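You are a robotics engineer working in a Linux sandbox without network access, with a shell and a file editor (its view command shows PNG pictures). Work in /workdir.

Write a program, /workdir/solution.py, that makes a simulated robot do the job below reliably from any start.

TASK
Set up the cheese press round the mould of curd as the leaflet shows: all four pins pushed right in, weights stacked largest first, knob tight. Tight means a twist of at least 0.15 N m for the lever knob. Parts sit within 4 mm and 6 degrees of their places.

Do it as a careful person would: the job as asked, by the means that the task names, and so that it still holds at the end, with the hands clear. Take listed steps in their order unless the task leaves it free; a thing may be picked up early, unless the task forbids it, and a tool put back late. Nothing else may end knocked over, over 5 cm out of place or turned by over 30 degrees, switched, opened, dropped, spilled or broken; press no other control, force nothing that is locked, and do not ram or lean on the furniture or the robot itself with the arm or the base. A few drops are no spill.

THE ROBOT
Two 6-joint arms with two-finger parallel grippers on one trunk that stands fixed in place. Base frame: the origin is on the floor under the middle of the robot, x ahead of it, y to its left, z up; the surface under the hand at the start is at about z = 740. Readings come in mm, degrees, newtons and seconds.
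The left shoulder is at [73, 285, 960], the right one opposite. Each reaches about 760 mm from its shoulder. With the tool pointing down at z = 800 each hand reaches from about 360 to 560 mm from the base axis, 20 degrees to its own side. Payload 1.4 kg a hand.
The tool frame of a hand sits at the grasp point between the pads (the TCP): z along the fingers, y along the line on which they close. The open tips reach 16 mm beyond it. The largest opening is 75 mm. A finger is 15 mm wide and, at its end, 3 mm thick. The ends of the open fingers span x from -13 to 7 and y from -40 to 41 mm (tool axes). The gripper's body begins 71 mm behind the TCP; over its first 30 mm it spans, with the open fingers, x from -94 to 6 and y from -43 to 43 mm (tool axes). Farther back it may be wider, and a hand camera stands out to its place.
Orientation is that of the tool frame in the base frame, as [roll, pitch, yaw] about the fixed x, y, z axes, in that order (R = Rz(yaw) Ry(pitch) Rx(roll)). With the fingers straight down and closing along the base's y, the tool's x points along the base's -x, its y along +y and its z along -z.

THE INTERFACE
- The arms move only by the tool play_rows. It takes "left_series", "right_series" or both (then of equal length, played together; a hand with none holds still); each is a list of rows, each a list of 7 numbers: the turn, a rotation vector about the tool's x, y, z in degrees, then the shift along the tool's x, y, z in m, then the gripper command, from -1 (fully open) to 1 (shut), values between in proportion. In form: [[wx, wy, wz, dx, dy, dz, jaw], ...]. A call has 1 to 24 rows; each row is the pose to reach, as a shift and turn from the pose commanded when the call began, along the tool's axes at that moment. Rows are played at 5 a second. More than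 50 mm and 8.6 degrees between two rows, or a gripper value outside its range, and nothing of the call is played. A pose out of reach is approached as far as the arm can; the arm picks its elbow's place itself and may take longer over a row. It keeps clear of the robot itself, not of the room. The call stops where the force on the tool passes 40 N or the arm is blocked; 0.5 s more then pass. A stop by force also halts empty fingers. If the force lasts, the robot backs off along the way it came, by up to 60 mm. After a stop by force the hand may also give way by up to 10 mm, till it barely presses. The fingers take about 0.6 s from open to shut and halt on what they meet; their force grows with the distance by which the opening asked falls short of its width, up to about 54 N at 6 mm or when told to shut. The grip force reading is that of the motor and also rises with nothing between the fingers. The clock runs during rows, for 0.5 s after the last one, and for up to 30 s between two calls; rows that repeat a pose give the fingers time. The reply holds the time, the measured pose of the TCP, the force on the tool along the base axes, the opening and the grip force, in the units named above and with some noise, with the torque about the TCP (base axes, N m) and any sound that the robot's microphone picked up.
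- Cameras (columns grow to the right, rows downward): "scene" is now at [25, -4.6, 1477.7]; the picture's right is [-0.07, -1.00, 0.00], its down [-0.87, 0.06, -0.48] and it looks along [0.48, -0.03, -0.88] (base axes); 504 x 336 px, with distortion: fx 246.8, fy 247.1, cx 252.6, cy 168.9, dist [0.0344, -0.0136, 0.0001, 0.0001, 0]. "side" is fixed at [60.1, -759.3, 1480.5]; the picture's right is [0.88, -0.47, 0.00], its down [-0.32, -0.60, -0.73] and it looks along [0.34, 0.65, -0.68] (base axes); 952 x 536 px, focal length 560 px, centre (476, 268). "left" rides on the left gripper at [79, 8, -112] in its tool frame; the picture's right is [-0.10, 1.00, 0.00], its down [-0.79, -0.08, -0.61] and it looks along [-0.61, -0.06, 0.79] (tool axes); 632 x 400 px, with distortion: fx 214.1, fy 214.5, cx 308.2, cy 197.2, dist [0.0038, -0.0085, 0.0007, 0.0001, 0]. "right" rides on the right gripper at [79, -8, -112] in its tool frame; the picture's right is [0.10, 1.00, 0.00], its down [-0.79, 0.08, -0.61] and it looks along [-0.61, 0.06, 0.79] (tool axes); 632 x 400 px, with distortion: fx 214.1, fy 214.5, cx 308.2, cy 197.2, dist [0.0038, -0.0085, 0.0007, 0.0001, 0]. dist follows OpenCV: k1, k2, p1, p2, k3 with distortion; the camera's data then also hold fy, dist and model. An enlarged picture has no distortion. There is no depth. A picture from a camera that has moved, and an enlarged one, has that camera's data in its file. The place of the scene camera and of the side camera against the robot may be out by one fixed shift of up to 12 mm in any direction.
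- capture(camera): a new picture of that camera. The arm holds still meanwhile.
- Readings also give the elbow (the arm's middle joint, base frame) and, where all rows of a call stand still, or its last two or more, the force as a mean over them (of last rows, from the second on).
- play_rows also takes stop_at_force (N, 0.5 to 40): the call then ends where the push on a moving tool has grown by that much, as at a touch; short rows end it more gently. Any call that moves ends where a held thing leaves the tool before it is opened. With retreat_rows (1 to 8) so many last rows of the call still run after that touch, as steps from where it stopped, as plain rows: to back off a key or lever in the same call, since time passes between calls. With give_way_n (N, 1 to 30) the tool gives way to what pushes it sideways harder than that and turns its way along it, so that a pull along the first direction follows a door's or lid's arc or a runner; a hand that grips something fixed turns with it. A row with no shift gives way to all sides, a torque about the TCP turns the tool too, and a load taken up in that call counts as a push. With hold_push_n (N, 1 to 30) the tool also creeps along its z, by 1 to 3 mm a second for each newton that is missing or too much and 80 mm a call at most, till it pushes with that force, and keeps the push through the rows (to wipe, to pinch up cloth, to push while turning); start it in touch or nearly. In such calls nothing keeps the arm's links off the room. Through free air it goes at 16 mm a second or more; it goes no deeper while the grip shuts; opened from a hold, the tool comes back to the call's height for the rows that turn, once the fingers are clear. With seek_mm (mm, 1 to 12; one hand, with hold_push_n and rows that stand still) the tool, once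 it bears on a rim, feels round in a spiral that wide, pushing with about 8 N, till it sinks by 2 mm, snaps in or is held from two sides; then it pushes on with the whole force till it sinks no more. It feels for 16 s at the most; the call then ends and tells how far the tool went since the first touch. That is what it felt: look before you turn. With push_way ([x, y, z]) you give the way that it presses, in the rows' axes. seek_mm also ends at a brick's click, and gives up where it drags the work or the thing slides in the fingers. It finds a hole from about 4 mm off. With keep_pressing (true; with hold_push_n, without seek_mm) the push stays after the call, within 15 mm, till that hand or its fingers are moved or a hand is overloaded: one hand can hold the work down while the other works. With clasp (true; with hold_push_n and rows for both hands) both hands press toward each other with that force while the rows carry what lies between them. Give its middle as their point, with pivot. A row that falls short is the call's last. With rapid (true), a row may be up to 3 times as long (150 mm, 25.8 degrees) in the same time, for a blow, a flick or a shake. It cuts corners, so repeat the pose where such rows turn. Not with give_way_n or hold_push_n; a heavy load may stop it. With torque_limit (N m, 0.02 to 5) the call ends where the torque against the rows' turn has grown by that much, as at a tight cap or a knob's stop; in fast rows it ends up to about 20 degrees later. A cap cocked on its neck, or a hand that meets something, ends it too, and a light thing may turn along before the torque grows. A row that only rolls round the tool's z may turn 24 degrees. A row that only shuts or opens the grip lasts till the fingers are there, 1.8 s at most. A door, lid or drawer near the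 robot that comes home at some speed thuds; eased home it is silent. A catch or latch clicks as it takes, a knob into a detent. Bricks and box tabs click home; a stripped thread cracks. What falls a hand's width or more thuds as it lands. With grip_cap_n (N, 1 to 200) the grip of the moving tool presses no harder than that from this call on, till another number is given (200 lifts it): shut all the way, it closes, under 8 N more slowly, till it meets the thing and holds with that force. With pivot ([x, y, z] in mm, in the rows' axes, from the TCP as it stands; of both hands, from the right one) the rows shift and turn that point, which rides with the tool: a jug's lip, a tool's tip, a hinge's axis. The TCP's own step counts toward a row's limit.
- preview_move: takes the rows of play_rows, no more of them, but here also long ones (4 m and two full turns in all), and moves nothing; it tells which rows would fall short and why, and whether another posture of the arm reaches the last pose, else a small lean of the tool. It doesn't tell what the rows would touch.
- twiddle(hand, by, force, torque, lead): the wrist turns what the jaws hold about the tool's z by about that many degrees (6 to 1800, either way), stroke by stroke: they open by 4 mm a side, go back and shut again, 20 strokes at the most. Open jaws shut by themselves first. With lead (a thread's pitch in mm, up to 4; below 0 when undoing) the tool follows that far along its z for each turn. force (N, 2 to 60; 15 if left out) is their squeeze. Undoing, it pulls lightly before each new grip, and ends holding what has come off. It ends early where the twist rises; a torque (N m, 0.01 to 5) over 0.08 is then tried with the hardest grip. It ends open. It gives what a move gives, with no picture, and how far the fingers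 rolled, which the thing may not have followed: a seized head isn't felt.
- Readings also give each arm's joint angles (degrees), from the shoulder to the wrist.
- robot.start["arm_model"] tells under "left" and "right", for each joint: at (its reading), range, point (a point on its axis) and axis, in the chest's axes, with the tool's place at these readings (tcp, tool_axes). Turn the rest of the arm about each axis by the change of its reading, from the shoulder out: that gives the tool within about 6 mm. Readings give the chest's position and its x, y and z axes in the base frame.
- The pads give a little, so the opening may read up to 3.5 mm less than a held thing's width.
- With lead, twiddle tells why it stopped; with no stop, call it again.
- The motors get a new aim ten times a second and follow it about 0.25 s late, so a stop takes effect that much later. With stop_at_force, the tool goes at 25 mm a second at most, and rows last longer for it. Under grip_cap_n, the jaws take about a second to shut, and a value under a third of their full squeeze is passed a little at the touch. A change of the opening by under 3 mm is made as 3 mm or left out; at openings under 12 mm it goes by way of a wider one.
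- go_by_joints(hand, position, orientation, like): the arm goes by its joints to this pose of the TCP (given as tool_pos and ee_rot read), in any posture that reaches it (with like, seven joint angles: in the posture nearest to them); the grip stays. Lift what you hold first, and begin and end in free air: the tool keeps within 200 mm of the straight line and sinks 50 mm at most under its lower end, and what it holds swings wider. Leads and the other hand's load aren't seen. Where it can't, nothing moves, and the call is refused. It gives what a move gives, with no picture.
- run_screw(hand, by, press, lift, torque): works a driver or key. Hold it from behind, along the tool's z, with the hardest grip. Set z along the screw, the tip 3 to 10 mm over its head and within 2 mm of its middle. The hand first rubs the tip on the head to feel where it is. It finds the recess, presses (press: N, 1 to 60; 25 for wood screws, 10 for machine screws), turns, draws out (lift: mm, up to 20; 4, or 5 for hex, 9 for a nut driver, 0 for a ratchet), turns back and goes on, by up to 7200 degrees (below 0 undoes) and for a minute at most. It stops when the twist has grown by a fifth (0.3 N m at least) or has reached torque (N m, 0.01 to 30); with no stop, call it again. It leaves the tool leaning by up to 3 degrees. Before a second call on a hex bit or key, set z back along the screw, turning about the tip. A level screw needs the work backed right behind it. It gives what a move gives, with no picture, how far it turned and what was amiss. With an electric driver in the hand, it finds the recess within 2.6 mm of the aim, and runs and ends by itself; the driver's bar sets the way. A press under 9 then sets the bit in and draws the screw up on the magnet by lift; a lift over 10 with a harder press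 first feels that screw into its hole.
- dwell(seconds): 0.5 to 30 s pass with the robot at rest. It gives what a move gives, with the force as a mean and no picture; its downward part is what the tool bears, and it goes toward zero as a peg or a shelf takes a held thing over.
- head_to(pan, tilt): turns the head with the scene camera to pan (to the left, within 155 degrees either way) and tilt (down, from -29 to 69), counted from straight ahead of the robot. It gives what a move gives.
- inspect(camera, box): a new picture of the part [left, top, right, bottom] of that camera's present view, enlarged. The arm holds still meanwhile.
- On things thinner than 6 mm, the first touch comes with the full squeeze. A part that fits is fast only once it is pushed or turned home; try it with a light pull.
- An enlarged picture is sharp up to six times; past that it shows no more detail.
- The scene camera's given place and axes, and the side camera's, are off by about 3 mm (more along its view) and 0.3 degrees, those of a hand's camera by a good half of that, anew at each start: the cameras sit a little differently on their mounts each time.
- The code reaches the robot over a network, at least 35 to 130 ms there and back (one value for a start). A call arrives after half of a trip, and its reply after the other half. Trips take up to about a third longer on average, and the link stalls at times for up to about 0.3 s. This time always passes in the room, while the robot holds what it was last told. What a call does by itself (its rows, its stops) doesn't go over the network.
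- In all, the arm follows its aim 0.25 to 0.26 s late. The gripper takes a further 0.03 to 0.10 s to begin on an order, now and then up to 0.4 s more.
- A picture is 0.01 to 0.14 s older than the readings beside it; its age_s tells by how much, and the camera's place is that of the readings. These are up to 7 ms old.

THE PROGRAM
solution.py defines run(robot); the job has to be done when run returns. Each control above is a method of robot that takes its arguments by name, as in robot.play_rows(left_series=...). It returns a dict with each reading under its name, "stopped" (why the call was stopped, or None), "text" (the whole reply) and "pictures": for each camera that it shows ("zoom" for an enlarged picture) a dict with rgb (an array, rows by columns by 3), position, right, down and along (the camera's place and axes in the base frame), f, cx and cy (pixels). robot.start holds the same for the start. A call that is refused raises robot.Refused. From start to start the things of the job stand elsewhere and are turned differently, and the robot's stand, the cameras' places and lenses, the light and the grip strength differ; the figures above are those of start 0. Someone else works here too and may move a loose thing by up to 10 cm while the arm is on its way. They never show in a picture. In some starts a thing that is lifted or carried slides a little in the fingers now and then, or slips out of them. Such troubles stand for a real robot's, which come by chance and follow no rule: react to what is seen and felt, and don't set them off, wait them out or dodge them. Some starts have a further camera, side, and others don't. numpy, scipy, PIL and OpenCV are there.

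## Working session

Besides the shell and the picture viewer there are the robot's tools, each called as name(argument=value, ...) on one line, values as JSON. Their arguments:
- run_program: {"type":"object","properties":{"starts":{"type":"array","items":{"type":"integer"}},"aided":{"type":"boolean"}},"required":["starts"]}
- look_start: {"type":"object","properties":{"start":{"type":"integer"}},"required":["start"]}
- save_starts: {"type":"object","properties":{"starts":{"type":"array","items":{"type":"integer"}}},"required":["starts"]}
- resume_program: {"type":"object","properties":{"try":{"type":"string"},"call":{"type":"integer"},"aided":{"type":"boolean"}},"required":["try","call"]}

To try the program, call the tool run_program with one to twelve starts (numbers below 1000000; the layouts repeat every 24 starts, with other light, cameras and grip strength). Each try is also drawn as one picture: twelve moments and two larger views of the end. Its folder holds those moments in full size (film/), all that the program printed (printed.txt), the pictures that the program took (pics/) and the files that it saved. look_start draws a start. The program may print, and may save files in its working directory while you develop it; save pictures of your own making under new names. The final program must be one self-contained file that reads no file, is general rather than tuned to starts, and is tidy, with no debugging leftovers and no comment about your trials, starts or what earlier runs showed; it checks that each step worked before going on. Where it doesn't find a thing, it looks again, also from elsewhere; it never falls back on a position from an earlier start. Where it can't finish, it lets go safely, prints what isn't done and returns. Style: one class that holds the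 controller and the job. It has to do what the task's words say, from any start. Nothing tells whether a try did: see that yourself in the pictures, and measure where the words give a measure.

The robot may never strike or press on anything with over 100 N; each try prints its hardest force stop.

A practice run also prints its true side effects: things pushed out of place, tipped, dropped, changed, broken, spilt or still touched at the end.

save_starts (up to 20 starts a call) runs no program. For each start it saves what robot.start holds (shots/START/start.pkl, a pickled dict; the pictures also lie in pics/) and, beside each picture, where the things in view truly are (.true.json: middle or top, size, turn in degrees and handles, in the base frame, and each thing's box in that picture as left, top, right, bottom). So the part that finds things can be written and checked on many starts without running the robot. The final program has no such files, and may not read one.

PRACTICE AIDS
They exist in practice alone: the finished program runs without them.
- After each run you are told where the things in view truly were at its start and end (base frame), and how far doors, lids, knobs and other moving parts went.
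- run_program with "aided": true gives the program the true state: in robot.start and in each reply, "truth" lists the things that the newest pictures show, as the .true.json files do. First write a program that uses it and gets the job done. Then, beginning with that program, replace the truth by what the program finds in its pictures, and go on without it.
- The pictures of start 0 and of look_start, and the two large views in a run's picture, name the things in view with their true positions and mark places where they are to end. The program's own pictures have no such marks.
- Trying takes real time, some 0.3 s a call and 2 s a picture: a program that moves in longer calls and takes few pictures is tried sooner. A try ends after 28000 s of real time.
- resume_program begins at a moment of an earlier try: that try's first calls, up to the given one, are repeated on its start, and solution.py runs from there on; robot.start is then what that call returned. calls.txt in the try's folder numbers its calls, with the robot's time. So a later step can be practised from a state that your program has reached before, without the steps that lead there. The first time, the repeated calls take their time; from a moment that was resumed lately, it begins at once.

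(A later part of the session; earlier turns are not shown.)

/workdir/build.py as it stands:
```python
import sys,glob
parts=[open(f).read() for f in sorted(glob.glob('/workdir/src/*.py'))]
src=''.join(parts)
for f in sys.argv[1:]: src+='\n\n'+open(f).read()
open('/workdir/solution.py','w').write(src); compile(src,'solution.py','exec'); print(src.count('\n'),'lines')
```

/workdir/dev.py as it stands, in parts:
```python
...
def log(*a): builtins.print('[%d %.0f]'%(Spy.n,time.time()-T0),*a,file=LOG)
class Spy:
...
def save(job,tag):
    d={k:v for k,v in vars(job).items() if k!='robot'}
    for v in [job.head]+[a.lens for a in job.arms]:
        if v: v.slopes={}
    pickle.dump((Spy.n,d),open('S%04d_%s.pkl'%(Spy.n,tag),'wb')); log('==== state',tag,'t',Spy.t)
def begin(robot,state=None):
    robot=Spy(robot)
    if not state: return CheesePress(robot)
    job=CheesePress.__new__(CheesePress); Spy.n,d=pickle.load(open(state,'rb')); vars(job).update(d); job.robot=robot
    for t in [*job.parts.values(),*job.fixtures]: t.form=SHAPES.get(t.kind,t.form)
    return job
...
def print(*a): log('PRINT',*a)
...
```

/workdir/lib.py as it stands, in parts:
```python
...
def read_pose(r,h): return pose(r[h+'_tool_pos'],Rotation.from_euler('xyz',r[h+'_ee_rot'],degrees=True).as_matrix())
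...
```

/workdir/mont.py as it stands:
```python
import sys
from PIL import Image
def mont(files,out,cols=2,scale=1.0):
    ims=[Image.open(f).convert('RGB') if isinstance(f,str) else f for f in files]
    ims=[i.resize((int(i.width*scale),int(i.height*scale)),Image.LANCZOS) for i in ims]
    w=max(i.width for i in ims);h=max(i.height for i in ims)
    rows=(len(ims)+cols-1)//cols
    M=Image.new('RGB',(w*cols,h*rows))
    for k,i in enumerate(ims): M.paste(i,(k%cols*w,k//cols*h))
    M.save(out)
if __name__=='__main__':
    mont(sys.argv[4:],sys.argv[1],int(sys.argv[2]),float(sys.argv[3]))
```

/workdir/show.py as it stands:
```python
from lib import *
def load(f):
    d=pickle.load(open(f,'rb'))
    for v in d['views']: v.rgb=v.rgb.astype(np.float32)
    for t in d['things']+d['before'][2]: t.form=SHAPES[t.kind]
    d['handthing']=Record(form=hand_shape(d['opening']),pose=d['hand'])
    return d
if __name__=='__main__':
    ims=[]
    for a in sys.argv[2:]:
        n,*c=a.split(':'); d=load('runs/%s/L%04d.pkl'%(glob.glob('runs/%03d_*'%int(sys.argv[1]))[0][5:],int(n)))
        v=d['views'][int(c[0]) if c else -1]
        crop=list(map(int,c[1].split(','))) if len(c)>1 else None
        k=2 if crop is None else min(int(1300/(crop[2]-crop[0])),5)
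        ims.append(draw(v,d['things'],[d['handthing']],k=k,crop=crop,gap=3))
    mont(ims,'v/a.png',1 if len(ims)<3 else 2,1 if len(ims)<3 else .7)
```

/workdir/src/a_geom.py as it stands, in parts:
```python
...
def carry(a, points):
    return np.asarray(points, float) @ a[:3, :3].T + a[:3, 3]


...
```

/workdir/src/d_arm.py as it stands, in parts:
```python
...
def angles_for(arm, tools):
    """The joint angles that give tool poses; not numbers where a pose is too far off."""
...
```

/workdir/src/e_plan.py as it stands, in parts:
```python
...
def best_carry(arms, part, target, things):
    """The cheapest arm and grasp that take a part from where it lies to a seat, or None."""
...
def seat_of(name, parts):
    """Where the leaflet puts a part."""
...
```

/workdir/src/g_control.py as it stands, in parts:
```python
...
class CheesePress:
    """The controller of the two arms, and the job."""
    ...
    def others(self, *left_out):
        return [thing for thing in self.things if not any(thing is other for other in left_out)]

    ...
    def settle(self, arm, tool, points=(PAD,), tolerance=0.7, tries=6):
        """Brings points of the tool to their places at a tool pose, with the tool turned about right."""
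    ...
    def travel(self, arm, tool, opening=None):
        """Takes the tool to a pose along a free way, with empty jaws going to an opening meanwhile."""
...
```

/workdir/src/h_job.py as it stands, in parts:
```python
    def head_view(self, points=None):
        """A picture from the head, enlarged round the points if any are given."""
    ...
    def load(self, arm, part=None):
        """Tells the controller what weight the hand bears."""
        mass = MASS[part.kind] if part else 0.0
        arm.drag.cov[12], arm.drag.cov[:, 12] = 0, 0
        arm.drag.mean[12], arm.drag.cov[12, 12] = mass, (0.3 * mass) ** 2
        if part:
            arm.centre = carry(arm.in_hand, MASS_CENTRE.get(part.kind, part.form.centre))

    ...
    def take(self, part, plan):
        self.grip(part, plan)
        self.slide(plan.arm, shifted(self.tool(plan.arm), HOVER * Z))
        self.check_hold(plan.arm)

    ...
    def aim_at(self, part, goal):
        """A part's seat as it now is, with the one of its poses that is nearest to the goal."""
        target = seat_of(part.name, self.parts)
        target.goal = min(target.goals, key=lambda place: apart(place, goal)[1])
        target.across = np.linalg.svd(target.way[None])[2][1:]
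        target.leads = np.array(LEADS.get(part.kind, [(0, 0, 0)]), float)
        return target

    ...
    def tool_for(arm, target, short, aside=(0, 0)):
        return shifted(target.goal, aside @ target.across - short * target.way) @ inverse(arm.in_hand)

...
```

```bash
cd /workdir && tail -n +12 runs/018_start0/log.txt | cut -c1-190
```

```text
[20 31] travel left [406.  -1. 825.] miss [ 0.3 -0.1 -1.4] m 0.13
[21 34] look l hand [ 3.3  0.2 -1. ] [ 0.3 -0.4 -0.1] held [ 0.1 -0.1  0.3] [-0.  -0.   0.1] focus [-3.   3.2  0. ] [0.  0.  0.1] fram:265/0.51 leve:332/0.78 bar:351/0.75 pan:317/0.58
[28 44]   settle n=7 [-0.2  0.5  0.1] [0.1 0.2 0. ] m 0.12
[30 47] look l hand [-0.1  0.5 -0.3] [0.1 0.  0. ] held [-0.2 -0.2 -0.5] [ 0.1 -0.  -0.2] fram:503/0.51 leve:329/0.75 bar:323/0.77 pan:801/0.52
[36 56]   settle n=6 [-2.9  2.1 -2.7] [0.4 0.5 0.1] m 0.12
[38 59] look l hand [0.5 0.  0.7] [ 0.  -0.1 -0. ] held [ 0.2 -0.3  0.3] [ 0. -0. -0.] fram:433/0.42 leve:326/0.78 bar:345/0.75 pan:812/0.51 blac:62/0.76
[45 70]   settle n=7 [ 1.1 -0.4  0.5] [ 0.  -0.2 -0. ] m 0.12
[47 73] look l hand [-0.1  0.1 -0.4] [0.  0.1 0. ] held [-0.  -0.1 -0.2] [-0.   0.  -0.1] fram:507/0.51 leve:329/0.73 bar:324/0.76 pan:820/0.51
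[52 82]   settle n=5 [-0.3 -0.1 -0.2] [-0.  -0.1 -0. ] m 0.12
[54 86]    before short 3.2 lat [-1.  -1.7] F [0.1 0.6 6.9] rot [-0.2 -0.2  0.1]
[55 92]    wiggle short 2.8 lat [-1.9 -1.7] F [-7.4  5.3  4.8] rot [-0.6 -0.3  0.4]
[55 92]    before short 2.8 lat [-1.9 -1.7] F [-7.4  5.3  4.8] rot [-0.6 -0.3  0.4]
[56 98]    wiggle short 2.2 lat [-2.1 -1.9] F [-7.3  6.5  7.6] rot [-0.9 -0.4  0.9]
[56 98] advance [0. 0.] depth 9 short 2.2 lat [-2.1 -1.9] F [-7.3  6.5  7.6] rot [-0.9 -0.4  0.9]
[60 104] look l hand [ 0.2  0.6 -0.4] [ 0.2 -0.1  0.1] focus [ 2.2 -0.9  2.3] [ 0.1 -0.2 -0.1] fram:336/0.52 leve:332/0.76 bar:340/0.80 pan:353/0.63
[60 104] ==== state mould t 91.3
[62 114] travel left [ 60. 560. 980.] miss [-0.3  0.1 -3.7] m 0.00
[64 123] travel right [258. 160. 862.] miss [ 4.1 -3.   2.5] m 0.00
[65 125] look r hand [-21.1   9.7   2.8] [ 2.8 -1.5 -2.7] focus [-0.7 -0.9  0. ] [ 0.   0.  -0.2] moul:342/0.68 foll:105/0.87
[66 126]   settle n=1 [-1.   2.  -1.1] [-0.1 -0.1  0.2] m 0.00
[67 128] look r hand [ 1.1 -1.2  0. ] [ 0.1  0.2 -0.1] focus [ 0.9 -0.2  0. ] [0. 0. 0.] fram:99/0.68 moul:330/0.63
[69 131]   settle n=2 [1.2 0.1 0.1] [ 0.  -0.3 -0.3] m 0.00
[70 133] gripped mould right opening 3.7 width 3 cost 1.0 tilt 25 q [ 63.  50.  60.  52.  13. -27.]
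[72 137] look r hand [1.2 1.9 3. ] [ 0.5 -0.2  0.1] held [-0.7 -0.7 -0.6] [ 0.7 -0.3 -0.2] fram:93/0.75 moul:326/0.65
[73 143] travel right [419.  16. 866.] miss [-2.8 -1.1 -3.7] m 0.33
[74 145] look r hand [-1.5 -0.2  2.9] [ 0.2 -0.4 -0. ] held [0.2 0.2 0.3] [ 0.2 -0.3 -0. ] focus [-0.4  0.7  0. ] [0.  0.  0.1] fram:273/0.55 leve:231/0.81 bar:182/0.75 pan:172/0.26 moul:320
[81 158]   settle n=7 [ 0.4  0.3 -0.6] [-0.4  0.4  0. ] m 0.32
[83 161] look r hand [-0.3 -0.4 -0.2] [-0.1 -0.   0. ] held [-0.3  0.4 -0.5] [-0.1 -0.2 -0. ] fram:454/0.52 leve:286/0.74 bar:222/0.77 pan:430/0.21 moul:643/0.60 foll:75/0.79
[89 172]   settle n=6 [0.2 0.2 1. ] [-0.3  0.4  0.1] m 0.32
[91 174] look r hand [-0.1  0.6  1. ] [ 0.1 -0.1  0. ] held [ 0.  -0.5  0.1] [-0.  -0.1 -0. ] fram:436/0.52 leve:281/0.76 bar:215/0.78 pan:438/0.20 moul:714/0.58 foll:77/0.82
[95 181]   settle n=4 [ 0.2 -0.  -0.4] [-0.3  0.4  0.1] m 0.32
[97 184] look r hand [-0.3  0.  -0.5] [-0.1  0.1  0. ] held [0.5 0.2 0.6] [0.3 1.1 0. ] fram:443/0.53 leve:285/0.77 bar:216/0.77 pan:436/0.20 moul:678/0.53 foll:77/0.82
[103 193]   settle n=6 [ 0.6 -0.1 -0.2] [-0.1  0.3 -0.1] m 0.32
[105 198]    before short 3.1 lat [ 0.6 -0.2] F [-1.7 -0.2  4.2] rot [ 0.1 -0.1  0. ]
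[106 203]    wiggle short 1.1 lat [ 0.2 -1.2] F [ 4.   3.6 -0.2] rot [ 0.4 -0.5 -0.3]
[106 203]    before short 1.1 lat [ 0.2 -1.2] F [ 4.   3.6 -0.2] rot [ 0.4 -0.5 -0.3]
[107 208]    wiggle short 1.1 lat [ 0.1 -1.9] F [2.3 1.7 1.2] rot [ 0.6 -1.  -0.4]
[107 208] advance [0. 0.] depth 5 short 1.1 lat [ 0.1 -1.9] F [2.3 1.7 1.2] rot [ 0.6 -1.  -0.4]
[111 215] look r hand [ 0.3 -0.2  0.4] [ 0.2  0.4 -0.2] focus [1.  0.4 0. ] [ 0.1  0.2 -0. ] fram:364/0.34 leve:241/0.78 bar:191/0.70 pan:177/0.59 moul:299/0.64 foll:61/0.76
[111 215] ==== state follower t 171.5
[113 225] travel right [  60. -560.  980.] miss [-0.7 -0.8 -2.6] m 0.00
[115 229] travel left [338. 342. 836.] miss [2.3 1.  4.4] m 0.00
[116 230] look l hand [-0.8 -3.8 -0.8] [-0.5 -0.1 -0.4] focus [-0.8  2.2  0. ] [0. 0. 0.] fram:138/0.74 leve:89/0.61 foll:239/0.78 plun:98/0.87
[117 232]   settle n=1 [-0.2  0.1 -0.9] [ 0.1 -0.   0.1] m 0.00
[118 234] look l hand [-0.4 -0.   0.1] [-0. -0.  0.] focus [0.3 0.  0. ] [0. 0. 0.] fram:122/0.75 leve:88/0.64 foll:232/0.79 plun:120/0.83
[119 236]   settle n=1 [ 0.3 -0.8 -0.1] [-0.2  0.2 -0.1] m 0.00
[120 238] gripped follower left opening 32.9 width 34 cost 1.1 tilt 25 q [ 16.  16. 122.  32. -24.  70.]
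[122 244] look l hand [ 0.8 -1.1  0.7] [-0.2 -0.3 -0.1] held [-0.6 -1.1  0.9] [ 0.4 -0.  -0.2] fram:80/0.74 leve:93/0.73 foll:231/0.71 plun:95/0.84
[124 258] travel left [456.  10. 906.] miss [ 0.1 -0.6 -2.4] m 0.05
[125 260] look l hand [ 0.5 -1.2  0.2] [ 0.2 -0.3 -0.2] held [-0.7  0.8 -0. ] [ 0.1 -0.1 -0.1] focus [-0.9 -0.3  0. ] [0.  0.  0.3] fram:1016/0.52 pan:183/0.23 moul:187/0.19 foll:233/0.61 re
[127 264]   settle n=2 [-0.1  0.  -0. ] [-0.   0.   0.1] m 0.05
[129 267] look l hand [-0.  -0.  -1.8] [-0.   0.4  0.1] held [0.4 0.1 0.1] [-0.1  0.1  0. ] fram:1436/0.50 pan:442/0.13 moul:448/0.21 foll:601/0.59 red:69/0.85 gree:65/0.82
[135 279]   settle n=6 [-0.1 -0.2  0. ] [-0.  -0.1 -0.1] m 0.05
[137 282] look l hand [ 0.2 -0.5  0.2] [-0. -0. -0.] held [0.  0.2 0. ] [-0.   0.1  0. ] fram:1433/0.48 pan:424/0.15 moul:451/0.18 foll:607/0.60 red:70/0.75 gree:65/0.74
[140 290] advance [0. 0.] depth 28.5 short 0.4 lat [-0.6 -1. ] F [ 0.6 -0.9  4.4] rot [-0.3 -0.3 -0. ]
[144 298] look l hand [-0.1  0.6  1.3] [ 0.1 -0.2 -0.1] focus [0.9 0.2 1.7] [ 0.3 -0.6 -0. ] fram:989/0.52 pan:191/0.26 moul:247/0.24 foll:141/0.73 red:69/0.73 gree:63/0.74
[144 298] ==== state bar t 228.4
[145 302] travel left [327. -77. 819.] miss [-0.4 -2.2  1.8] m 0.00
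[146 304] look l hand [ 1.5  1.6 -3.4] [ 0.7 -0.2  0.2] focus [0.5 0.4 0. ] [0.  0.  0.6] fram:464/0.45 leve:297/0.65 bar:243/0.92 pan:127/0.18 moul:97/0.40
[148 306]   settle n=2 [0.1 1.4 0.6] [0.1 0.3 0.4] m 0.00
[149 308] look l hand [-0.   0.9 -0.2] [ 0.1  0.  -0.1] focus [-0.  1.  0.] [0. 0. 0.] fram:387/0.39 leve:315/0.81 bar:306/0.83 pan:147/0.14
[156 317]   settle n=7 [ 1.  -0.8  0.7] [-0.2 -0.4 -0.1] m 0.00
[157 320] gripped bar left opening 49.2 width 50 cost 3.7 tilt 40 q [-49.  39.  96.  11. -27.  32.]
[159 324] look l hand [ 1.9  0.4 -0.1] [ 0.  -0.3  0.1] held [-2.8 -1.2  1.1] [ 0.2 -0.3 -0.1] fram:467/0.45 leve:314/0.80 bar:375/0.77 pan:124/0.17 moul:90/0.43
[160 330] travel left [ 462.   21. 1008.] miss [ 1.6  1.5 -0.7] m 0.14
[161 332] look l hand [-1.3  0.1 -0.3] [0.  0.2 0. ] held [-0.1  0.1  0.1] [-0.1 -0.1  0. ] focus [ 1.1 -0.4  0. ] [ 0.   0.  -0.1] fram:19/0.82 leve:167/0.85 bar:376/0.71
[168 344]   settle n=7 [ 0.4  0.2 -0.8  0.1  0.2 -0.7] [ 0.  -0.1  0.1] m 0.13
[170 347] look l hand [-0.1 -0.9  0.9] [ 0.  -0.3 -0. ] held [ 0.2  0.3 -0.2] [-0.1 -0.  -0. ] leve:473/0.85 bar:791/0.72
[175 358]   settle n=5 [-0.2 -0.1 -0.1 -0.1 -0.1 -0.1] [ 0.  -0.2 -0. ] m 0.13
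[177 361] look l hand [-0.8 -0.7  0.9] [-0.1 -0.1 -0.1] held [-0.3 -0.5  0.1] [ 0.1 -0.   0. ] leve:472/0.85 bar:789/0.70
[183 373]   settle n=6 [-0.3  0.6 -4.1 -0.4  0.6 -3.2] [0.3 0.5 0. ] m 0.13
[185 376] look l hand [0.3 0.  1.2] [-0.  -0.3  0. ] held [0.1 0.1 0.4] [-0.1  0.1 -0.1] leve:473/0.86 bar:789/0.72
[192 391]   settle n=7 [-0.2  0.  -3.7 -0.2  0.  -3.1] [0.2 0.2 0. ] m 0.13
[195 399]    before short 83.4 lat [-0.6 -0.5 -0.6 -0.5] F [4.2 1.2 9. ] rot [-0.4 -0.4 -0. ]
[196 406]    wiggle short 83.8 lat [-3.7 -1.3 -3.8 -1.4] F [-7.7  3.6  1. ] rot [-1.6 -1.5  0. ]
[196 406] advance [0. 0.] depth 86.0 short 83.8 lat [-3.7 -1.3 -3.8 -1.4] F [-7.7  3.6  1. ] rot [-1.6 -1.5  0. ]
[203 419]   settle n=6 [ 1.5 -0.4  1.9  1.4 -0.4  1.5] [-0.1 -0.7  0. ] m 0.13
[205 422] look l hand [-0.5 -1.1  0.5] [-0.  -0.2 -0.2] held [ 0.2  0.2 -0.2] [ 0.   1.5 -0. ] leve:479/0.86 bar:778/0.73
[211 431]   settle n=6 [-0.6  0.4 -0.2 -0.5  0.4 -0.4] [-0.1 -0.  -0. ] m 0.13
[213 434] look l hand [-0.1 -0.7  0.5] [ 0.  -0.2 -0.1] held [-0.3  0.1 -0.2] [0. 0. 0.] leve:473/0.85 bar:786/0.73
[217 440]   settle n=4 [0.1 0.1 0.1 0.2 0.1 0.1] [-0.  -0.3 -0. ] m 0.13
[219 443] look l hand [ 0.2 -0.4  0.9] [-0.1 -0.1 -0. ] held [-0.4 -0.2  0.2] [-0.2  0.   0.1] leve:464/0.87 bar:785/0.66
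[225 450]   settle n=6 [-0.8  0.5 -3.1 -0.9  0.5 -2.6] [0.2 0.3 0. ] m 0.13
[227 455]    before short 84.6 lat [-0.9  0.4 -0.9  0.2] F [ 4.8 -0.8  9.5] rot [-0.5 -0.1 -0.1]
[228 460]    wiggle short 85.1 lat [-4.3 -1.6 -4.3 -2.2] F [-10.1   4.7  -0.5] rot [-1.9 -1.3 -0.2]
[228 460] advance [0. 0.] depth 86.0 short 85.1 lat [-4.3 -1.6 -4.3 -2.2] F [-10.1   4.7  -0.5] rot [-1.9 -1.3 -0.2]
[235 470]   settle n=6 [-0.1 -0.2  1.  -0.  -0.2  0.9] [-0.  0. -0.] m 0.13
[237 475]    before short 84.4 lat [-1.7 -1.5 -1.7 -2.2] F [ 3.3 -1.   8. ] rot [-1.1 -0.9 -0.2]
[238 481]    wiggle short 84.4 lat [-3.3 -1.6 -3.5 -2.1] F [-9.   5.5 -0.9] rot [-2.  -1.5 -0.1]
[238 481] advance [1.1 0. ] depth 86.0 short 84.4 lat [-3.3 -1.6 -3.5 -2.1] F [-9.   5.5 -0.9] rot [-2.  -1.5 -0.1]
[245 491]   settle n=6 [ 0.8 -0.3  0.2  0.8 -0.3 -0.1] [-0.1 -0.2 -0. ] m 0.13
[248 498]    before short 84.0 lat [-1.9 -0.2 -1.9 -0.4] F [ 5.1 -1.3 10.3] rot [-1.  -0.8 -0.1]
[249 503]    wiggle short 80.7 lat [-3.6  0.1 -3.7 -0.3] F [-9.3  2.6  0.2] rot [-1.5 -1.4 -0.1]
[250 506]    before short 79.8 lat [-4.1  0.3 -4.2 -0.4] F [ 0.5 -0.7  6.5] rot [-1.5 -1.3 -0.2]
[251 512]    wiggle short 78.5 lat [-4.5  0.2 -4.6 -0.2] F [-9.6  4.7  1.2] rot [-2.2 -1.7 -0.1]
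[251 512]    before short 78.5 lat [-4.5  0.2 -4.6 -0.2] F [-9.6  4.7  1.2] rot [-2.2 -1.7 -0.1]
[252 518]    wiggle short 77.7 lat [-4.9  0.5 -5.1  0.8] F [-8.8  5.2  3.8] rot [-2.7 -1.5  0.1]
[252 518] advance [0.6 1. ] depth 86.0 short 77.7 lat [-4.9  0.5 -5.1  0.8] F [-8.8  5.2  3.8] rot [-2.7 -1.5  0.1]
[260 535]   settle n=7 [ 1.1 -0.1  4.6  0.2 -0.1  3.4] [-0.4 -0.2  0.3] m 0.13
[262 538] look l hand [ 0.  -1.7  0.8] [-0.1 -0.4 -0.3] held [ 1.9 -0.1  0.5] [ 0.   6.9 -0.5] fram:62/0.69 leve:318/0.85 bar:701/0.74
[269 553]   settle n=7 [-0.2 -0.  -0.5 -0.5 -0.  -0.6] [-0.   0.5  0.1] m 0.14
[270 556]    before short 90.7 lat [-2.4  2.8 -2.5  1.9] F [-0.1 -2.   0.6] rot [-2.   0.8 -0.3]
[271 561]    wiggle short 93.5 lat [ 3.7 -1.8  3.6  0.7] F [-7.5  3.3 -3.4] rot [-1.4 -0.2  0.8]
[271 561] advance [-0.5  1. ] depth 86.0 short 93.5 lat [ 3.7 -1.8  3.6  0.7] F [-7.5  3.3 -3.4] rot [-1.4 -0.2  0.8]
[279 575]   settle n=7 [-0.3  0.  -1.9 -0.4  0.  -1. ] [ 0.3 -0.   0. ] m 0.14
[280 577]    before short 101.5 lat [0.7 1.2 0.7 1.8] F [ 9.1 -1.7  1.9] rot [-0.3 -2.2  0.2]
[281 584]    wiggle short 85.5 lat [0.1 2.5 0.1 3.1] F [-8.7  3.7 -4.4] rot [0.6 1.5 0.2]
[282 586]    before short 96.3 lat [0.1 2.  0.  1.7] F [ 8.  -2.2  1.1] rot [-0.9 -2.2 -0.1]
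[283 592]    wiggle short 82.4 lat [-0.9  2.7 -0.9  3.4] F [-8.5  4.  -3.7] rot [0.6 1.  0.2]
[284 594]    before short 91.7 lat [-0.8  2.3 -0.9  2.1] F [ 7.7 -3.2  1.5] rot [-1.4 -2.  -0.1]
[285 599]    wiggle short 83.3 lat [-2.   0.7 -2.   2.1] F [-8.9  3.4 -2.3] rot [-0.5  0.6  0.5]
[286 601]    before short 83.4 lat [-2.9  0.2 -3.   1.2] F [ 4.8  0.7 10.1] rot [-0.5  0.4  0.3]
[287 607]    wiggle short 62.0 lat [0.5 2.9 0.5 2.9] F [-8.4  4.4 -5. ] rot [1.1 0.8 0. ]
[291 618]    before short 11.2 lat [-1.   1.8 -1.   1.4] F [ 6.7 -0.5 12.7] rot [-0.   0.4 -0.1]
[292 625]    wiggle short 9.2 lat [-1.3  2.8 -1.3  3.4] F [-8.8  5.4  6. ] rot [0.5 0.1 0.2]
[292 625]    before short 9.2 lat [-1.3  2.8 -1.3  3.4] F [-8.8  5.4  6. ] rot [0.5 0.1 0.2]
[293 632]    wiggle short 8.0 lat [-1.1  2.3 -1.1  3.1] F [-10.7   5.1   7.9] rot [ 0.8 -0.5  0.2]
[293 632] advance [-1.1  0. ] depth 86.0 short 8.0 lat [-1.1  2.3 -1.1  3.1] F [-10.7   5.1   7.9] rot [ 0.8 -0.5  0.2]
[296 642] STOPPED time_s: 462.4
left_tool_pos: [463.0, 19.8, 991.2]
left_ee_rot: [-178.4, 50.0, 93.8]
left_force: [-3.6, 1.3, -1.2]
left_mean force: [0.44, 3.22, 8.27]
left_moment: [-0.08, 0.01, -0.04]
left_opening: 49.2
left_gripper_force: 53.4
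left_joint angles: [24.3, 30.4, 0.0, 71.3, 50.7, 46.5, -51.4]
left_elbow: [199.8, 236.9, 1188.1]
right_tool_pos: [75.4, -540.7, 985.3]
right_ee_rot: [179.3, 6.4, 91.6]
righ
[296 642] Traceback (most recent call last):
  File "solution.py", line 1718, in go
    job.persist(job.mount,n)
    ~~~~~~~~~~~^^^^^^^^^^^^^
  File "solution.py", line 1638, in persist
    return step(*arguments)
  File "solution.py", line 1625, in mount
    target = self.insert(plan.arm, plan.goal)
  File "solution.py", line 1605, in insert
    target = self.line_up(arm, target, aside, 3 if count < 2 else int(count % 4 == 0))
  File "solution.py", line 1561, in line_up
    self.settle(arm, self.tool_for(arm, target, target.depth + 4, aside), leads, 0.45)
    ~~~~~~~~~~~^^^^^^^^^^^^^^^^^^^^^^^^^^^^^^^^^^^^^^^^^^^^^^^^^^^^^^^^^^^^^^^^^^^^^^^
  File "solution.py", line 1675, in f
    r=old(self,*a,**k)
  File "solution.py", line 1251, in settle
    self.drive(arm, np.array([angles + step] * 2))
    ~~~~~~~~~~^^^^^^^^^^^^^^^^^^^^^^^^^^^^^^^^^^^^
  File "solution.py", line 1223, in drive
    self.note(self.play(arm, [*commands, commands[-1]]), arm, motors)
              ~~~~~~~~~^^^^^^^^^^^^^^^^^^^^^^^^^^^^^^^^
  File "solution.py", line 1200, in play
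    raise Trouble(f"the {arm.name} arm was stopped: {reply['stopped']}")
<run_path>.Trouble: the left arm was stopped: stopped in row 4 (left hand): the force on the tool passed its limit at 40 N (the readings are from after the stop); the commanded pose is now t
```

```bash
cd /workdir && tail -1 runs/018_start0/log.txt; ls runs/018_start0/film; python show.py 18 161:0 177:0 177:1 144:0
```

```text
00_14s.png
01_41s.png
02_59s.png
03_83s.png
04_115s.png
05_140s.png
06_179s.png
07_216s.png
08_270s.png
09_334s.png
10_394s.png
11_462s.png
```

View /workdir/v/a.png

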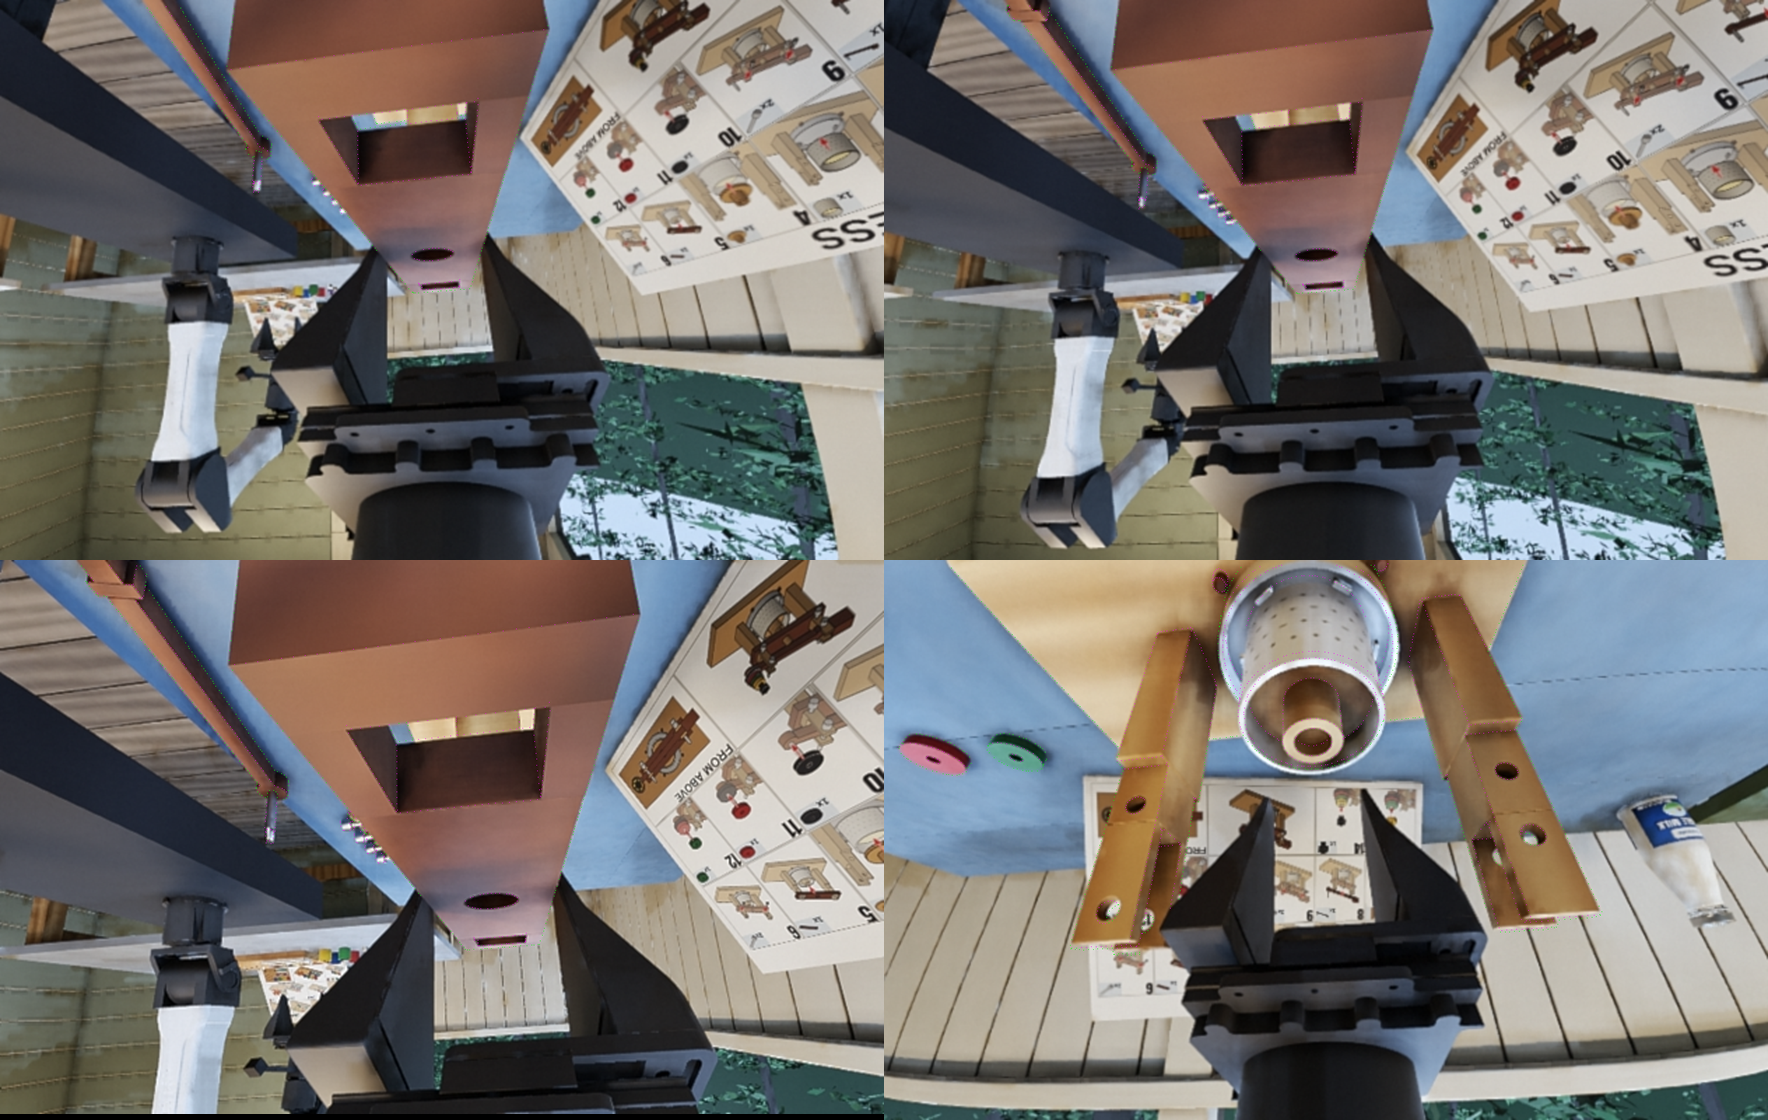

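View /workdir/runs/018_start0/film.png

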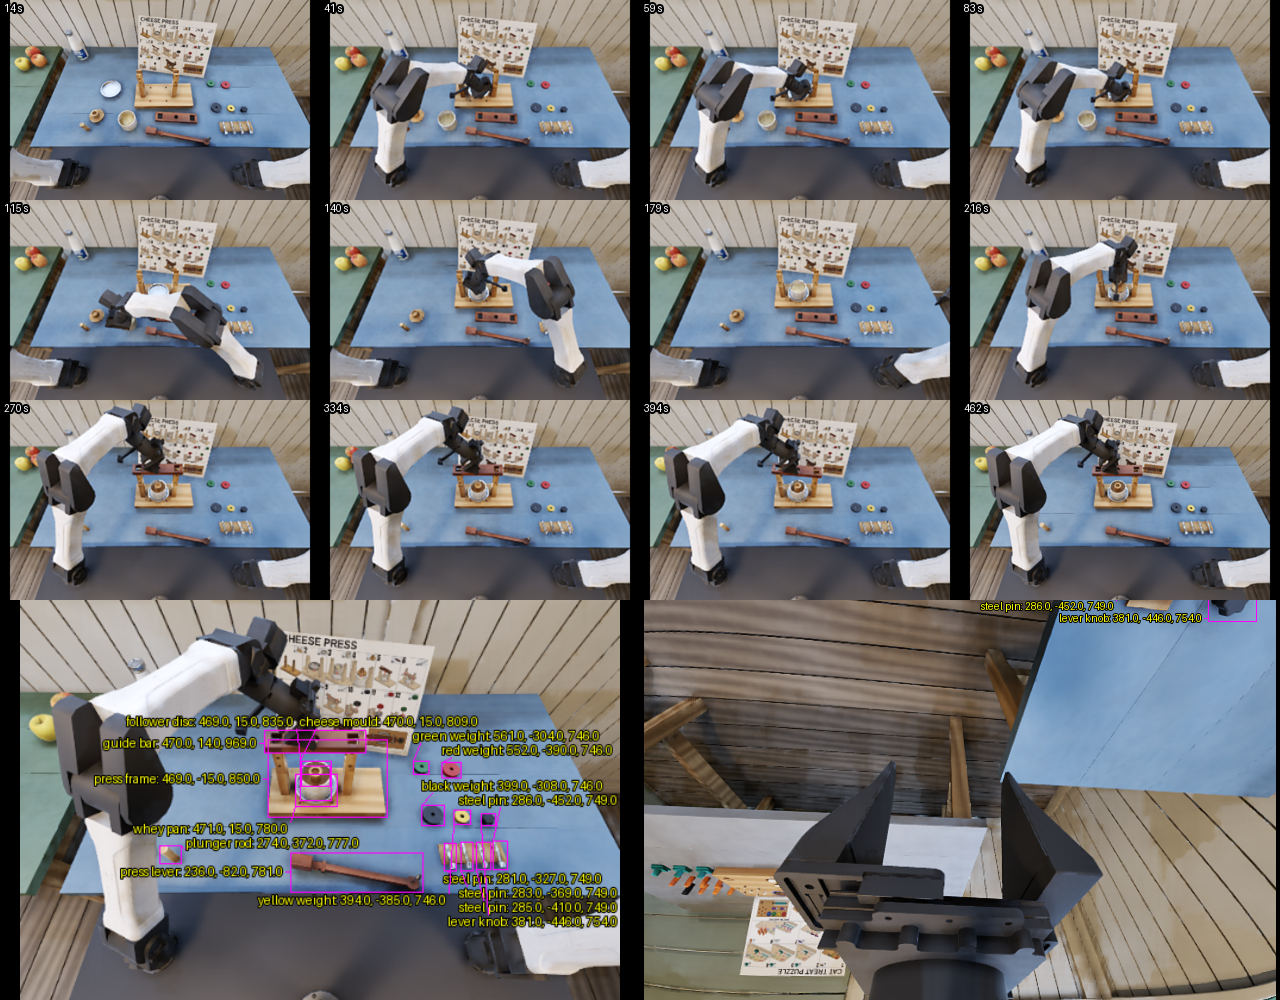

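```bash
cd /workdir && grep -a "arm was stopped" runs/018_start0/log.txt | tail -1 | cut -c1-600; cat >> dev.py <<'E'
JL=open('joints.pkl','wb')
_play=CheesePress.play
def play(self,arm,commands):
    m0=arm.motor.copy(); r=_play(self,arm,commands)
    pickle.dump(dict(n=Spy.n,arm=arm.name,m0=m0,cmds=np.array(commands),m1=angles_for(arm,self.read_pose(r,arm)),drag=arm.drag.mean.copy(),F=r[arm.name+'_force'],M=r[arm.name+'_moment'],t=r['time_s'],q=r[arm.name+'_joint angles'],op=r[arm.name+'_opening']),JL); JL.flush()
    return r
CheesePress.play=play
_note=CheesePress.note
def note(self,reply,mover=None,path=()):
    if mover: pickle.dump(dict(want=path[-1].copy()),JL)
    return _note(self,reply,mover,path)
CheesePress.note=note
E
cat > d3.py <<'E'
def run(robot):
    job=begin(robot,'/workdir/runs/018_start0/S0144_bar.pkl')
    try:
        part=job.parts['bar']; target=seat_of('bar',job.parts); plan=best_carry(job.arms,part,target,job.others(part)); arm=plan.arm
        job.take(part,plan); target=job.aim_at(part,plan.goal); job.travel(arm,job.tool_for(arm,target,target.depth+25)); save(job,'above')
        rng=np.random.default_rng(0); leads=carry(arm.in_hand,target.leads)
        for k in range(6):
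            job.settle(arm,job.tool_for(arm,target,target.depth+20+rng.normal(),rng.normal(size=2)),leads,0.3)
        pickle.dump([job.head_view([carry(job.parts['frame'].pose,p) for p in[(-140,0,150),(90,0,280)]]),job.head_view([carry(job.parts['frame'].pose,p) for p in[(-160,-75,0),(160,75,280)]])],open('views.pkl','wb'))
    except Exception: log(traceback.format_exc())
E
python build.py dev.py d3.py; cat > jl.py <<'E'
from lib import *
def rows(r):
    f=open(glob.glob('runs/%03d_*/joints.pkl'%int(r))[0],'rb'); out=[]
    while True:
        try: d=pickle.load(f)
        except EOFError: return out
        if 'want' in d: out[-1].update(d)
        else: out.append(d)
if __name__=='__main__':
    f=lambda a:' '.join('%5.2f'%x for x in a)
    for d in rows(sys.argv[1]):
        if int(sys.argv[2])<=d['n']<=int(sys.argv[3]) and 'want' in d: print(d['n'],'ask',f(np.clip(d['want']-d['m0'],-9,9)),'|err',f(d['m1']-d['want']),'|lead',f(d['cmds'][-1]-d['m1']))
E
```

```text
<run_path>.Trouble: the left arm was stopped: stopped in row 4 (left hand): the force on the tool passed its limit at 40 N (the readings are from after the stop); the commanded pose is now the measured one
1745 lines
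```

resume_program(try="018_start0", call=144, aided=true)

```text
start 0: the program ran to its end; ended at 295 s after 52 calls; force stops 0; side effects: cheese guide is still touched; cheese guide does not stay where it was left; picture: runs/019_start0/film.png
truly, at the start (base frame, mm): press frame middle [471.0, -17.0, 850.0], turned -89.0 degrees; whey pan middle [515.0, 291.0, 750.0], turned -121.0 degrees; cheese mould middle [308.0, 165.0, 775.0], turned 63.0 degrees; follower disc middle [348.0, 341.0, 761.0], turned 83.0 degrees; guide bar middle [337.0, -82.0, 749.0], turned -93.0 degrees; plunger rod middle [274.0, 372.0, 777.0], turned -44.0 degrees; press lever middle [236.0, -82.0, 781.0], turned -100.0 degrees; steel pin middle [281.0, -327.0, 749.0], turned -88.0 degrees; steel pin middle [283.0, -369.0, 749.0], turned -88.0 degrees; steel pin middle [285.0, -410.0, 749.0], turned -88.0 degrees; steel pin middle [286.0, -452.0, 749.0], turned -88.0 degrees; black weight middle [399.0, -308.0, 746.0], turned -76.0 degrees; red weight middle [552.0, -390.0, 746.0], turned -73.0 degrees; green weight middle [561.0, -304.0, 746.0], turned -122.0 degrees; yellow weight middle [394.0, -385.0, 746.0], turned -98.0 degrees; lever knob middle [381.0, -446.0, 754.0], turned -92.0 degrees
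truly, at the end (base frame, mm): press frame middle [471.0, -17.0, 850.0], turned -89.0 degrees; whey pan middle [472.0, 13.0, 780.0], turned -150.0 degrees; cheese mould middle [472.0, 13.0, 809.0], turned 48.0 degrees; follower disc middle [471.0, 13.0, 835.0], turned 143.0 degrees; guide bar middle [468.0, 11.0, 992.0], turned -90.0 degrees; plunger rod middle [274.0, 372.0, 777.0], turned -44.0 degrees; press lever middle [236.0, -82.0, 781.0], turned -100.0 degrees; steel pin middle [281.0, -327.0, 749.0], turned -88.0 degrees; steel pin middle [283.0, -369.0, 749.0], turned -88.0 degrees; steel pin middle [285.0, -410.0, 749.0], turned -88.0 degrees; steel pin middle [286.0, -452.0, 749.0], turned -88.0 degrees; black weight middle [399.0, -308.0, 746.0], turned -76.0 degrees; red weight middle [552.0, -390.0, 746.0], turned -73.0 degrees; green weight middle [561.0, -304.0, 746.0], turned -122.0 degrees; yellow weight middle [394.0, -385.0, 746.0], turned -98.0 degrees; lever knob middle [381.0, -446.0, 754.0], turned -92.0 degrees
```

```bash
cd /workdir && grep -a "settle\|Error" runs/019_start0/log.txt | cut -c1-190; python jl.py 19 140 200
```

```text
[148 425]   settle n=2 [0.9 0.1 0.8] [-0.1 -0.1  0.7] m 0.00
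[151 433]   settle n=2 [0.5 0.1 0.6] [0.1 0.  0.2] m 0.00
[162 467]   settle n=7 [-2.7  1.  -1.3 -2.4  1.  -0.6] [ 0.2  0.4 -0.1] m 0.10
[168 476]   settle n=6 [-0.   0.1 -0.9 -0.1  0.1 -0.6] [0.1 0.2 0. ] m 0.10
[174 484]   settle n=6 [-1.5 -0.1 -1.3 -1.3 -0.1 -1.4] [-0.   0.4 -0.1] m 0.10
[181 494]   settle n=7 [-1.  -0.4 -0.3 -0.8 -0.4 -0.5] [-0.1  0.2 -0.1] m 0.10
[187 502]   settle n=6 [-2.4  1.4  0.3 -2.6  1.4  0.6] [0.1 0.3 0.1] m 0.10
[194 511]   settle n=7 [-0.3  0.5 -1.4 -0.4  0.5 -1. ] [0.1 0.2 0. ] m 0.10
145 ask -9.00 -6.29  9.00 -9.00 -9.00  9.00 |err  0.15  0.13  0.06  0.21  0.43 -0.72 |lead -0.50  1.24  0.31 -0.69  0.22  0.10
147 ask -0.25  2.18  1.67 -5.00 -0.71  0.27 |err -0.20 -0.02 -0.59  0.55 -0.15  0.58 |lead -0.29  1.27  0.90 -1.22 -0.75  0.53
148 ask  0.62  0.18  0.25  0.00  0.28 -0.38 |err -0.04  0.10  0.05  0.01 -0.36  0.48 |lead  0.44  1.16  0.65 -0.17  0.64 -0.58
150 ask  0.05  4.54  1.69 -6.82  0.53 -0.96 |err -0.04 -0.13  0.10 -0.14 -0.04  0.11 |lead  0.47  1.35  0.57 -0.89  0.54 -0.50
151 ask  0.06  0.17  0.00  0.00  0.10 -0.07 |err -0.04  0.09  0.02 -0.05 -0.06  0.05 |lead  0.49  1.22 -0.31 -0.03  0.59 -0.52
152 ask  0.00  0.00  0.00  0.00  0.00  0.00 |err  0.02 -0.06 -0.04 -0.00 -0.04  0.04 |lead  0.06 -0.13 -0.25 -0.08 -0.03 -0.05
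153 ask  0.00 -8.17 -2.47  9.00  0.00  0.00 |err  0.09 -0.10  0.26 -0.54 -0.01  0.14 |lead -0.01 -1.90 -1.66  0.71 -0.35 -0.14
155 ask  9.00  4.01 -9.00  9.00 -8.42  9.00 |err  0.12 -0.23  0.33 -0.09  0.24 -0.24 |lead  0.35  1.18 -1.97  0.93 -1.29  0.72
156 ask -0.55 -0.45  1.76 -1.56  0.51  0.31 |err -0.07 -0.15  0.11 -0.30 -0.24  0.07 |lead -0.34 -1.66  0.00 -0.82  0.26  0.64
157 ask  0.45  0.41  0.04  0.34  0.31  0.00 |err -0.05 -0.36  0.64 -0.24 -0.21  0.11 |lead  0.44  1.55 -0.63  1.19  0.42  0.06
158 ask  0.00 -0.15 -0.50 -0.18  0.27 -0.28 |err -0.02  0.03 -1.11  0.43 -0.08  0.22 |lead  0.05 -1.68 -0.91 -1.26  0.40 -0.56
159 ask  0.09  0.69  0.61  0.30 -0.23 -0.21 |err -0.06  0.32 -0.38  0.19  0.00 -0.18 |lead  0.47  1.08  0.15  0.87 -1.18 -0.33
160 ask  0.08 -0.48  0.08  0.05 -0.07  0.31 |err -0.04  0.22  0.17  0.11 -0.03 -0.26 |lead  0.48 -1.92 -0.21  0.86 -1.15  0.92
161 ask  0.00 -0.25 -0.28 -0.31  0.22  0.27 |err  0.03 -0.13  0.02  0.15 -0.21  0.49 |lead  0.04 -1.68 -1.33 -1.25  0.57  0.31
162 ask  0.00  0.45  0.00 -0.17  0.22 -0.61 |err -0.12 -0.35  0.28 -0.73  0.13 -0.08 |lead  0.19  1.58 -1.00 -0.45  0.32 -0.39
163 ask -0.34 -0.15  0.18  0.52  0.00  0.00 |err  0.09 -0.07 -0.22  0.38 -0.04 -0.04 |lead -0.41 -1.65  0.10  0.62 -0.34  0.13
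164 ask -0.07  0.53  0.00 -0.36 -0.20  0.20 |err -0.02 -0.07  0.31 -0.21  0.19 -0.16 |lead -0.35  1.49 -0.96 -0.71 -1.35  0.77
165 ask  0.00 -0.40 -0.23  0.00  0.00  0.16 |err  0.12 -0.09 -0.45  0.58  0.00  0.19 |lead -0.09 -1.59 -0.83 -0.58 -0.45  0.50
166 ask  0.00  0.62  0.28 -0.27 -0.21 -0.31 |err -0.01  0.03  0.68 -0.27  0.15 -0.05 |lead  0.04  1.43 -0.61 -0.56 -1.40 -0.38
167 ask  0.00 -0.60 -0.44 -0.07  0.00  0.18 |err  0.05  0.21  0.18  0.08  0.04  0.31 |lead -0.02 -1.85 -1.32 -0.80 -0.54  0.31
168 ask  0.00 -0.19 -0.22 -0.06  0.00 -0.44 |err  0.04 -0.21  0.23 -0.21  0.04  0.03 |lead -0.01 -1.53 -1.45 -0.54 -0.54 -0.50
169 ask  0.37  0.00 -0.16  0.34  0.11  0.35 |err  0.10  0.07  0.27 -0.15 -0.09 -0.24 |lead  0.34 -0.17 -1.58  1.07  0.41  0.73
170 ask -0.50  0.00 -0.28  0.16  0.08  0.24 |err  0.01  0.06 -0.45  0.68  0.18  0.03 |lead -0.42 -0.16 -0.97  0.33  0.19  0.56
171 ask  0.00  0.52 -0.07 -0.40 -0.46  0.00 |err  0.02  0.27  0.40  0.06  0.07 -0.06 |lead -0.04  1.18 -1.65 -0.80 -1.42  0.13
172 ask  0.00 -0.60 -0.43  0.00 -0.09  0.00 |err  0.06  0.34  0.15  0.23 -0.09 -0.06 |lead -0.08 -2.04 -1.54 -0.26 -1.29  0.13
173 ask  0.35 -0.28 -0.24  0.00  0.24  0.00 |err  0.02  0.10  0.09  0.01 -0.16  0.10 |lead  0.35 -1.98 -1.54 -0.04  0.46 -0.03
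174 ask  0.00 -0.07 -0.13  0.00  0.15  0.00 |err -0.13  0.03 -0.33 -0.02  0.19 -0.03 |lead  0.11 -1.96 -1.15 -0.00  0.18  0.10
175 ask -0.47 -0.13  1.28 -0.90 -0.30 -0.33 |err -0.05 -0.08 -0.54  0.25 -0.00 -0.05 |lead -0.37 -1.86  0.18 -1.02 -1.35 -0.39
176 ask  0.45  0.58  0.22  0.00 -0.08  0.00 |err  0.08 -0.22  0.38 -0.14 -0.34  0.13 |lead  0.29  1.46 -0.38  0.01 -1.02 -0.03
177 ask -0.50  0.06 -0.27 -0.07  0.56  0.00 |err  0.10  0.11  0.66 -0.27 -0.06 -0.17 |lead -0.51  1.26 -2.01 -0.64  0.43  0.27
178 ask -0.12 -0.61 -0.39  0.21  0.13  0.21 |err -0.14  0.12 -0.12  0.21  0.25  0.24 |lead -0.32 -2.01 -1.56  0.50  0.15  0.36
179 ask  0.55  0.00 -0.06 -0.22 -0.45 -0.37 |err  0.04  0.01 -0.24 -0.25 -0.21  0.05 |lead  0.32 -0.33 -1.39 -0.56 -1.05 -0.55
180 ask  0.00  0.00  0.34  0.46  0.35 -0.06 |err -0.12 -0.09 -0.07 -0.28 -0.07 -0.11 |lead  0.08 -0.23 -0.14  0.90  0.42 -0.41
181 ask  0.00  0.40  0.14  0.22  0.09  0.24 |err -0.11 -0.03 -0.04 -0.09  0.16  0.02 |lead  0.07  1.35 -0.13  0.85  0.22  0.45
182 ask  0.30  0.19  0.00 -0.20 -0.33  0.11 |err -0.03  0.53  0.20  0.02 -0.16  0.06 |lead  0.36  0.80 -1.04 -0.66 -1.02  0.40
183 ask  0.04 -0.81 -0.45  0.24  0.30 -0.19 |err  0.04 -0.30 -0.02  0.22 -0.20  0.13 |lead  0.31 -1.73 -1.50  0.57  0.55 -0.63
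184 ask  0.00  0.67  0.00 -0.34  0.20 -0.13 |err -0.14 -0.30  0.36 -0.35  0.04 -0.10 |lead  0.10  1.43 -1.19 -0.33  0.39 -0.45
185 ask -0.32  0.14  0.04  0.28  0.00  0.23 |err -0.00  0.46  0.27  0.42 -0.04  0.06 |lead -0.41  0.82 -0.42  0.33 -0.29  0.37
186 ask  0.00 -0.69 -0.61 -0.41  0.00 -0.19 |err  0.08 -0.15 -0.00  0.19 -0.04 -0.25 |lead -0.12 -1.72 -1.56 -0.77 -0.29 -0.28
187 ask  0.00  0.53 -0.06 -0.16  0.00  0.37 |err -0.01  0.48 -0.63 -0.10  0.08  0.10 |lead -0.03  0.62 -0.93 -0.56 -0.41  0.36
188 ask -0.13 -0.91  0.57  0.51  0.00 -0.32 |err  0.07 -0.05 -0.47 -0.21 -0.02 -0.05 |lead -0.48 -1.80  0.28  0.76 -0.31 -0.40
189 ask -0.06  0.46  0.34  0.36 -0.20  0.00 |err -0.03 -0.45  0.13 -0.33 -0.14  0.00 |lead -0.42  1.34 -0.08  0.99 -0.94 -0.00
190 ask  0.00  0.00  0.05  0.17  0.35  0.00 |err  0.05  0.17  0.15  0.08  0.39 -0.05 |lead -0.11 -0.50 -0.15  0.71  0.07  0.06
191 ask  0.00  0.00 -0.26 -0.29 -0.54  0.22 |err  0.04 -0.12  0.48  0.03  0.13 -0.12 |lead -0.10 -0.21 -1.75 -0.59 -1.21  0.55
192 ask  0.00 -0.14 -0.37 -0.12 -0.11  0.12 |err  0.01  0.06  0.06  0.28  0.14 -0.10 |lead -0.07 -1.83 -1.59 -0.85 -1.28  0.59
193 ask  0.00  0.00 -0.12 -0.23 -0.15  0.10 |err  0.03  0.13 -0.32  0.24 -0.04 -0.03 |lead -0.09 -0.48 -1.23 -0.92 -1.16  0.56
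194 ask  0.00  0.31  0.27  0.10  0.00  0.00 |err  0.03 -0.19 -0.05 -0.18 -0.04  0.02 |lead -0.09  1.29 -0.03  0.86 -0.45  0.08
```

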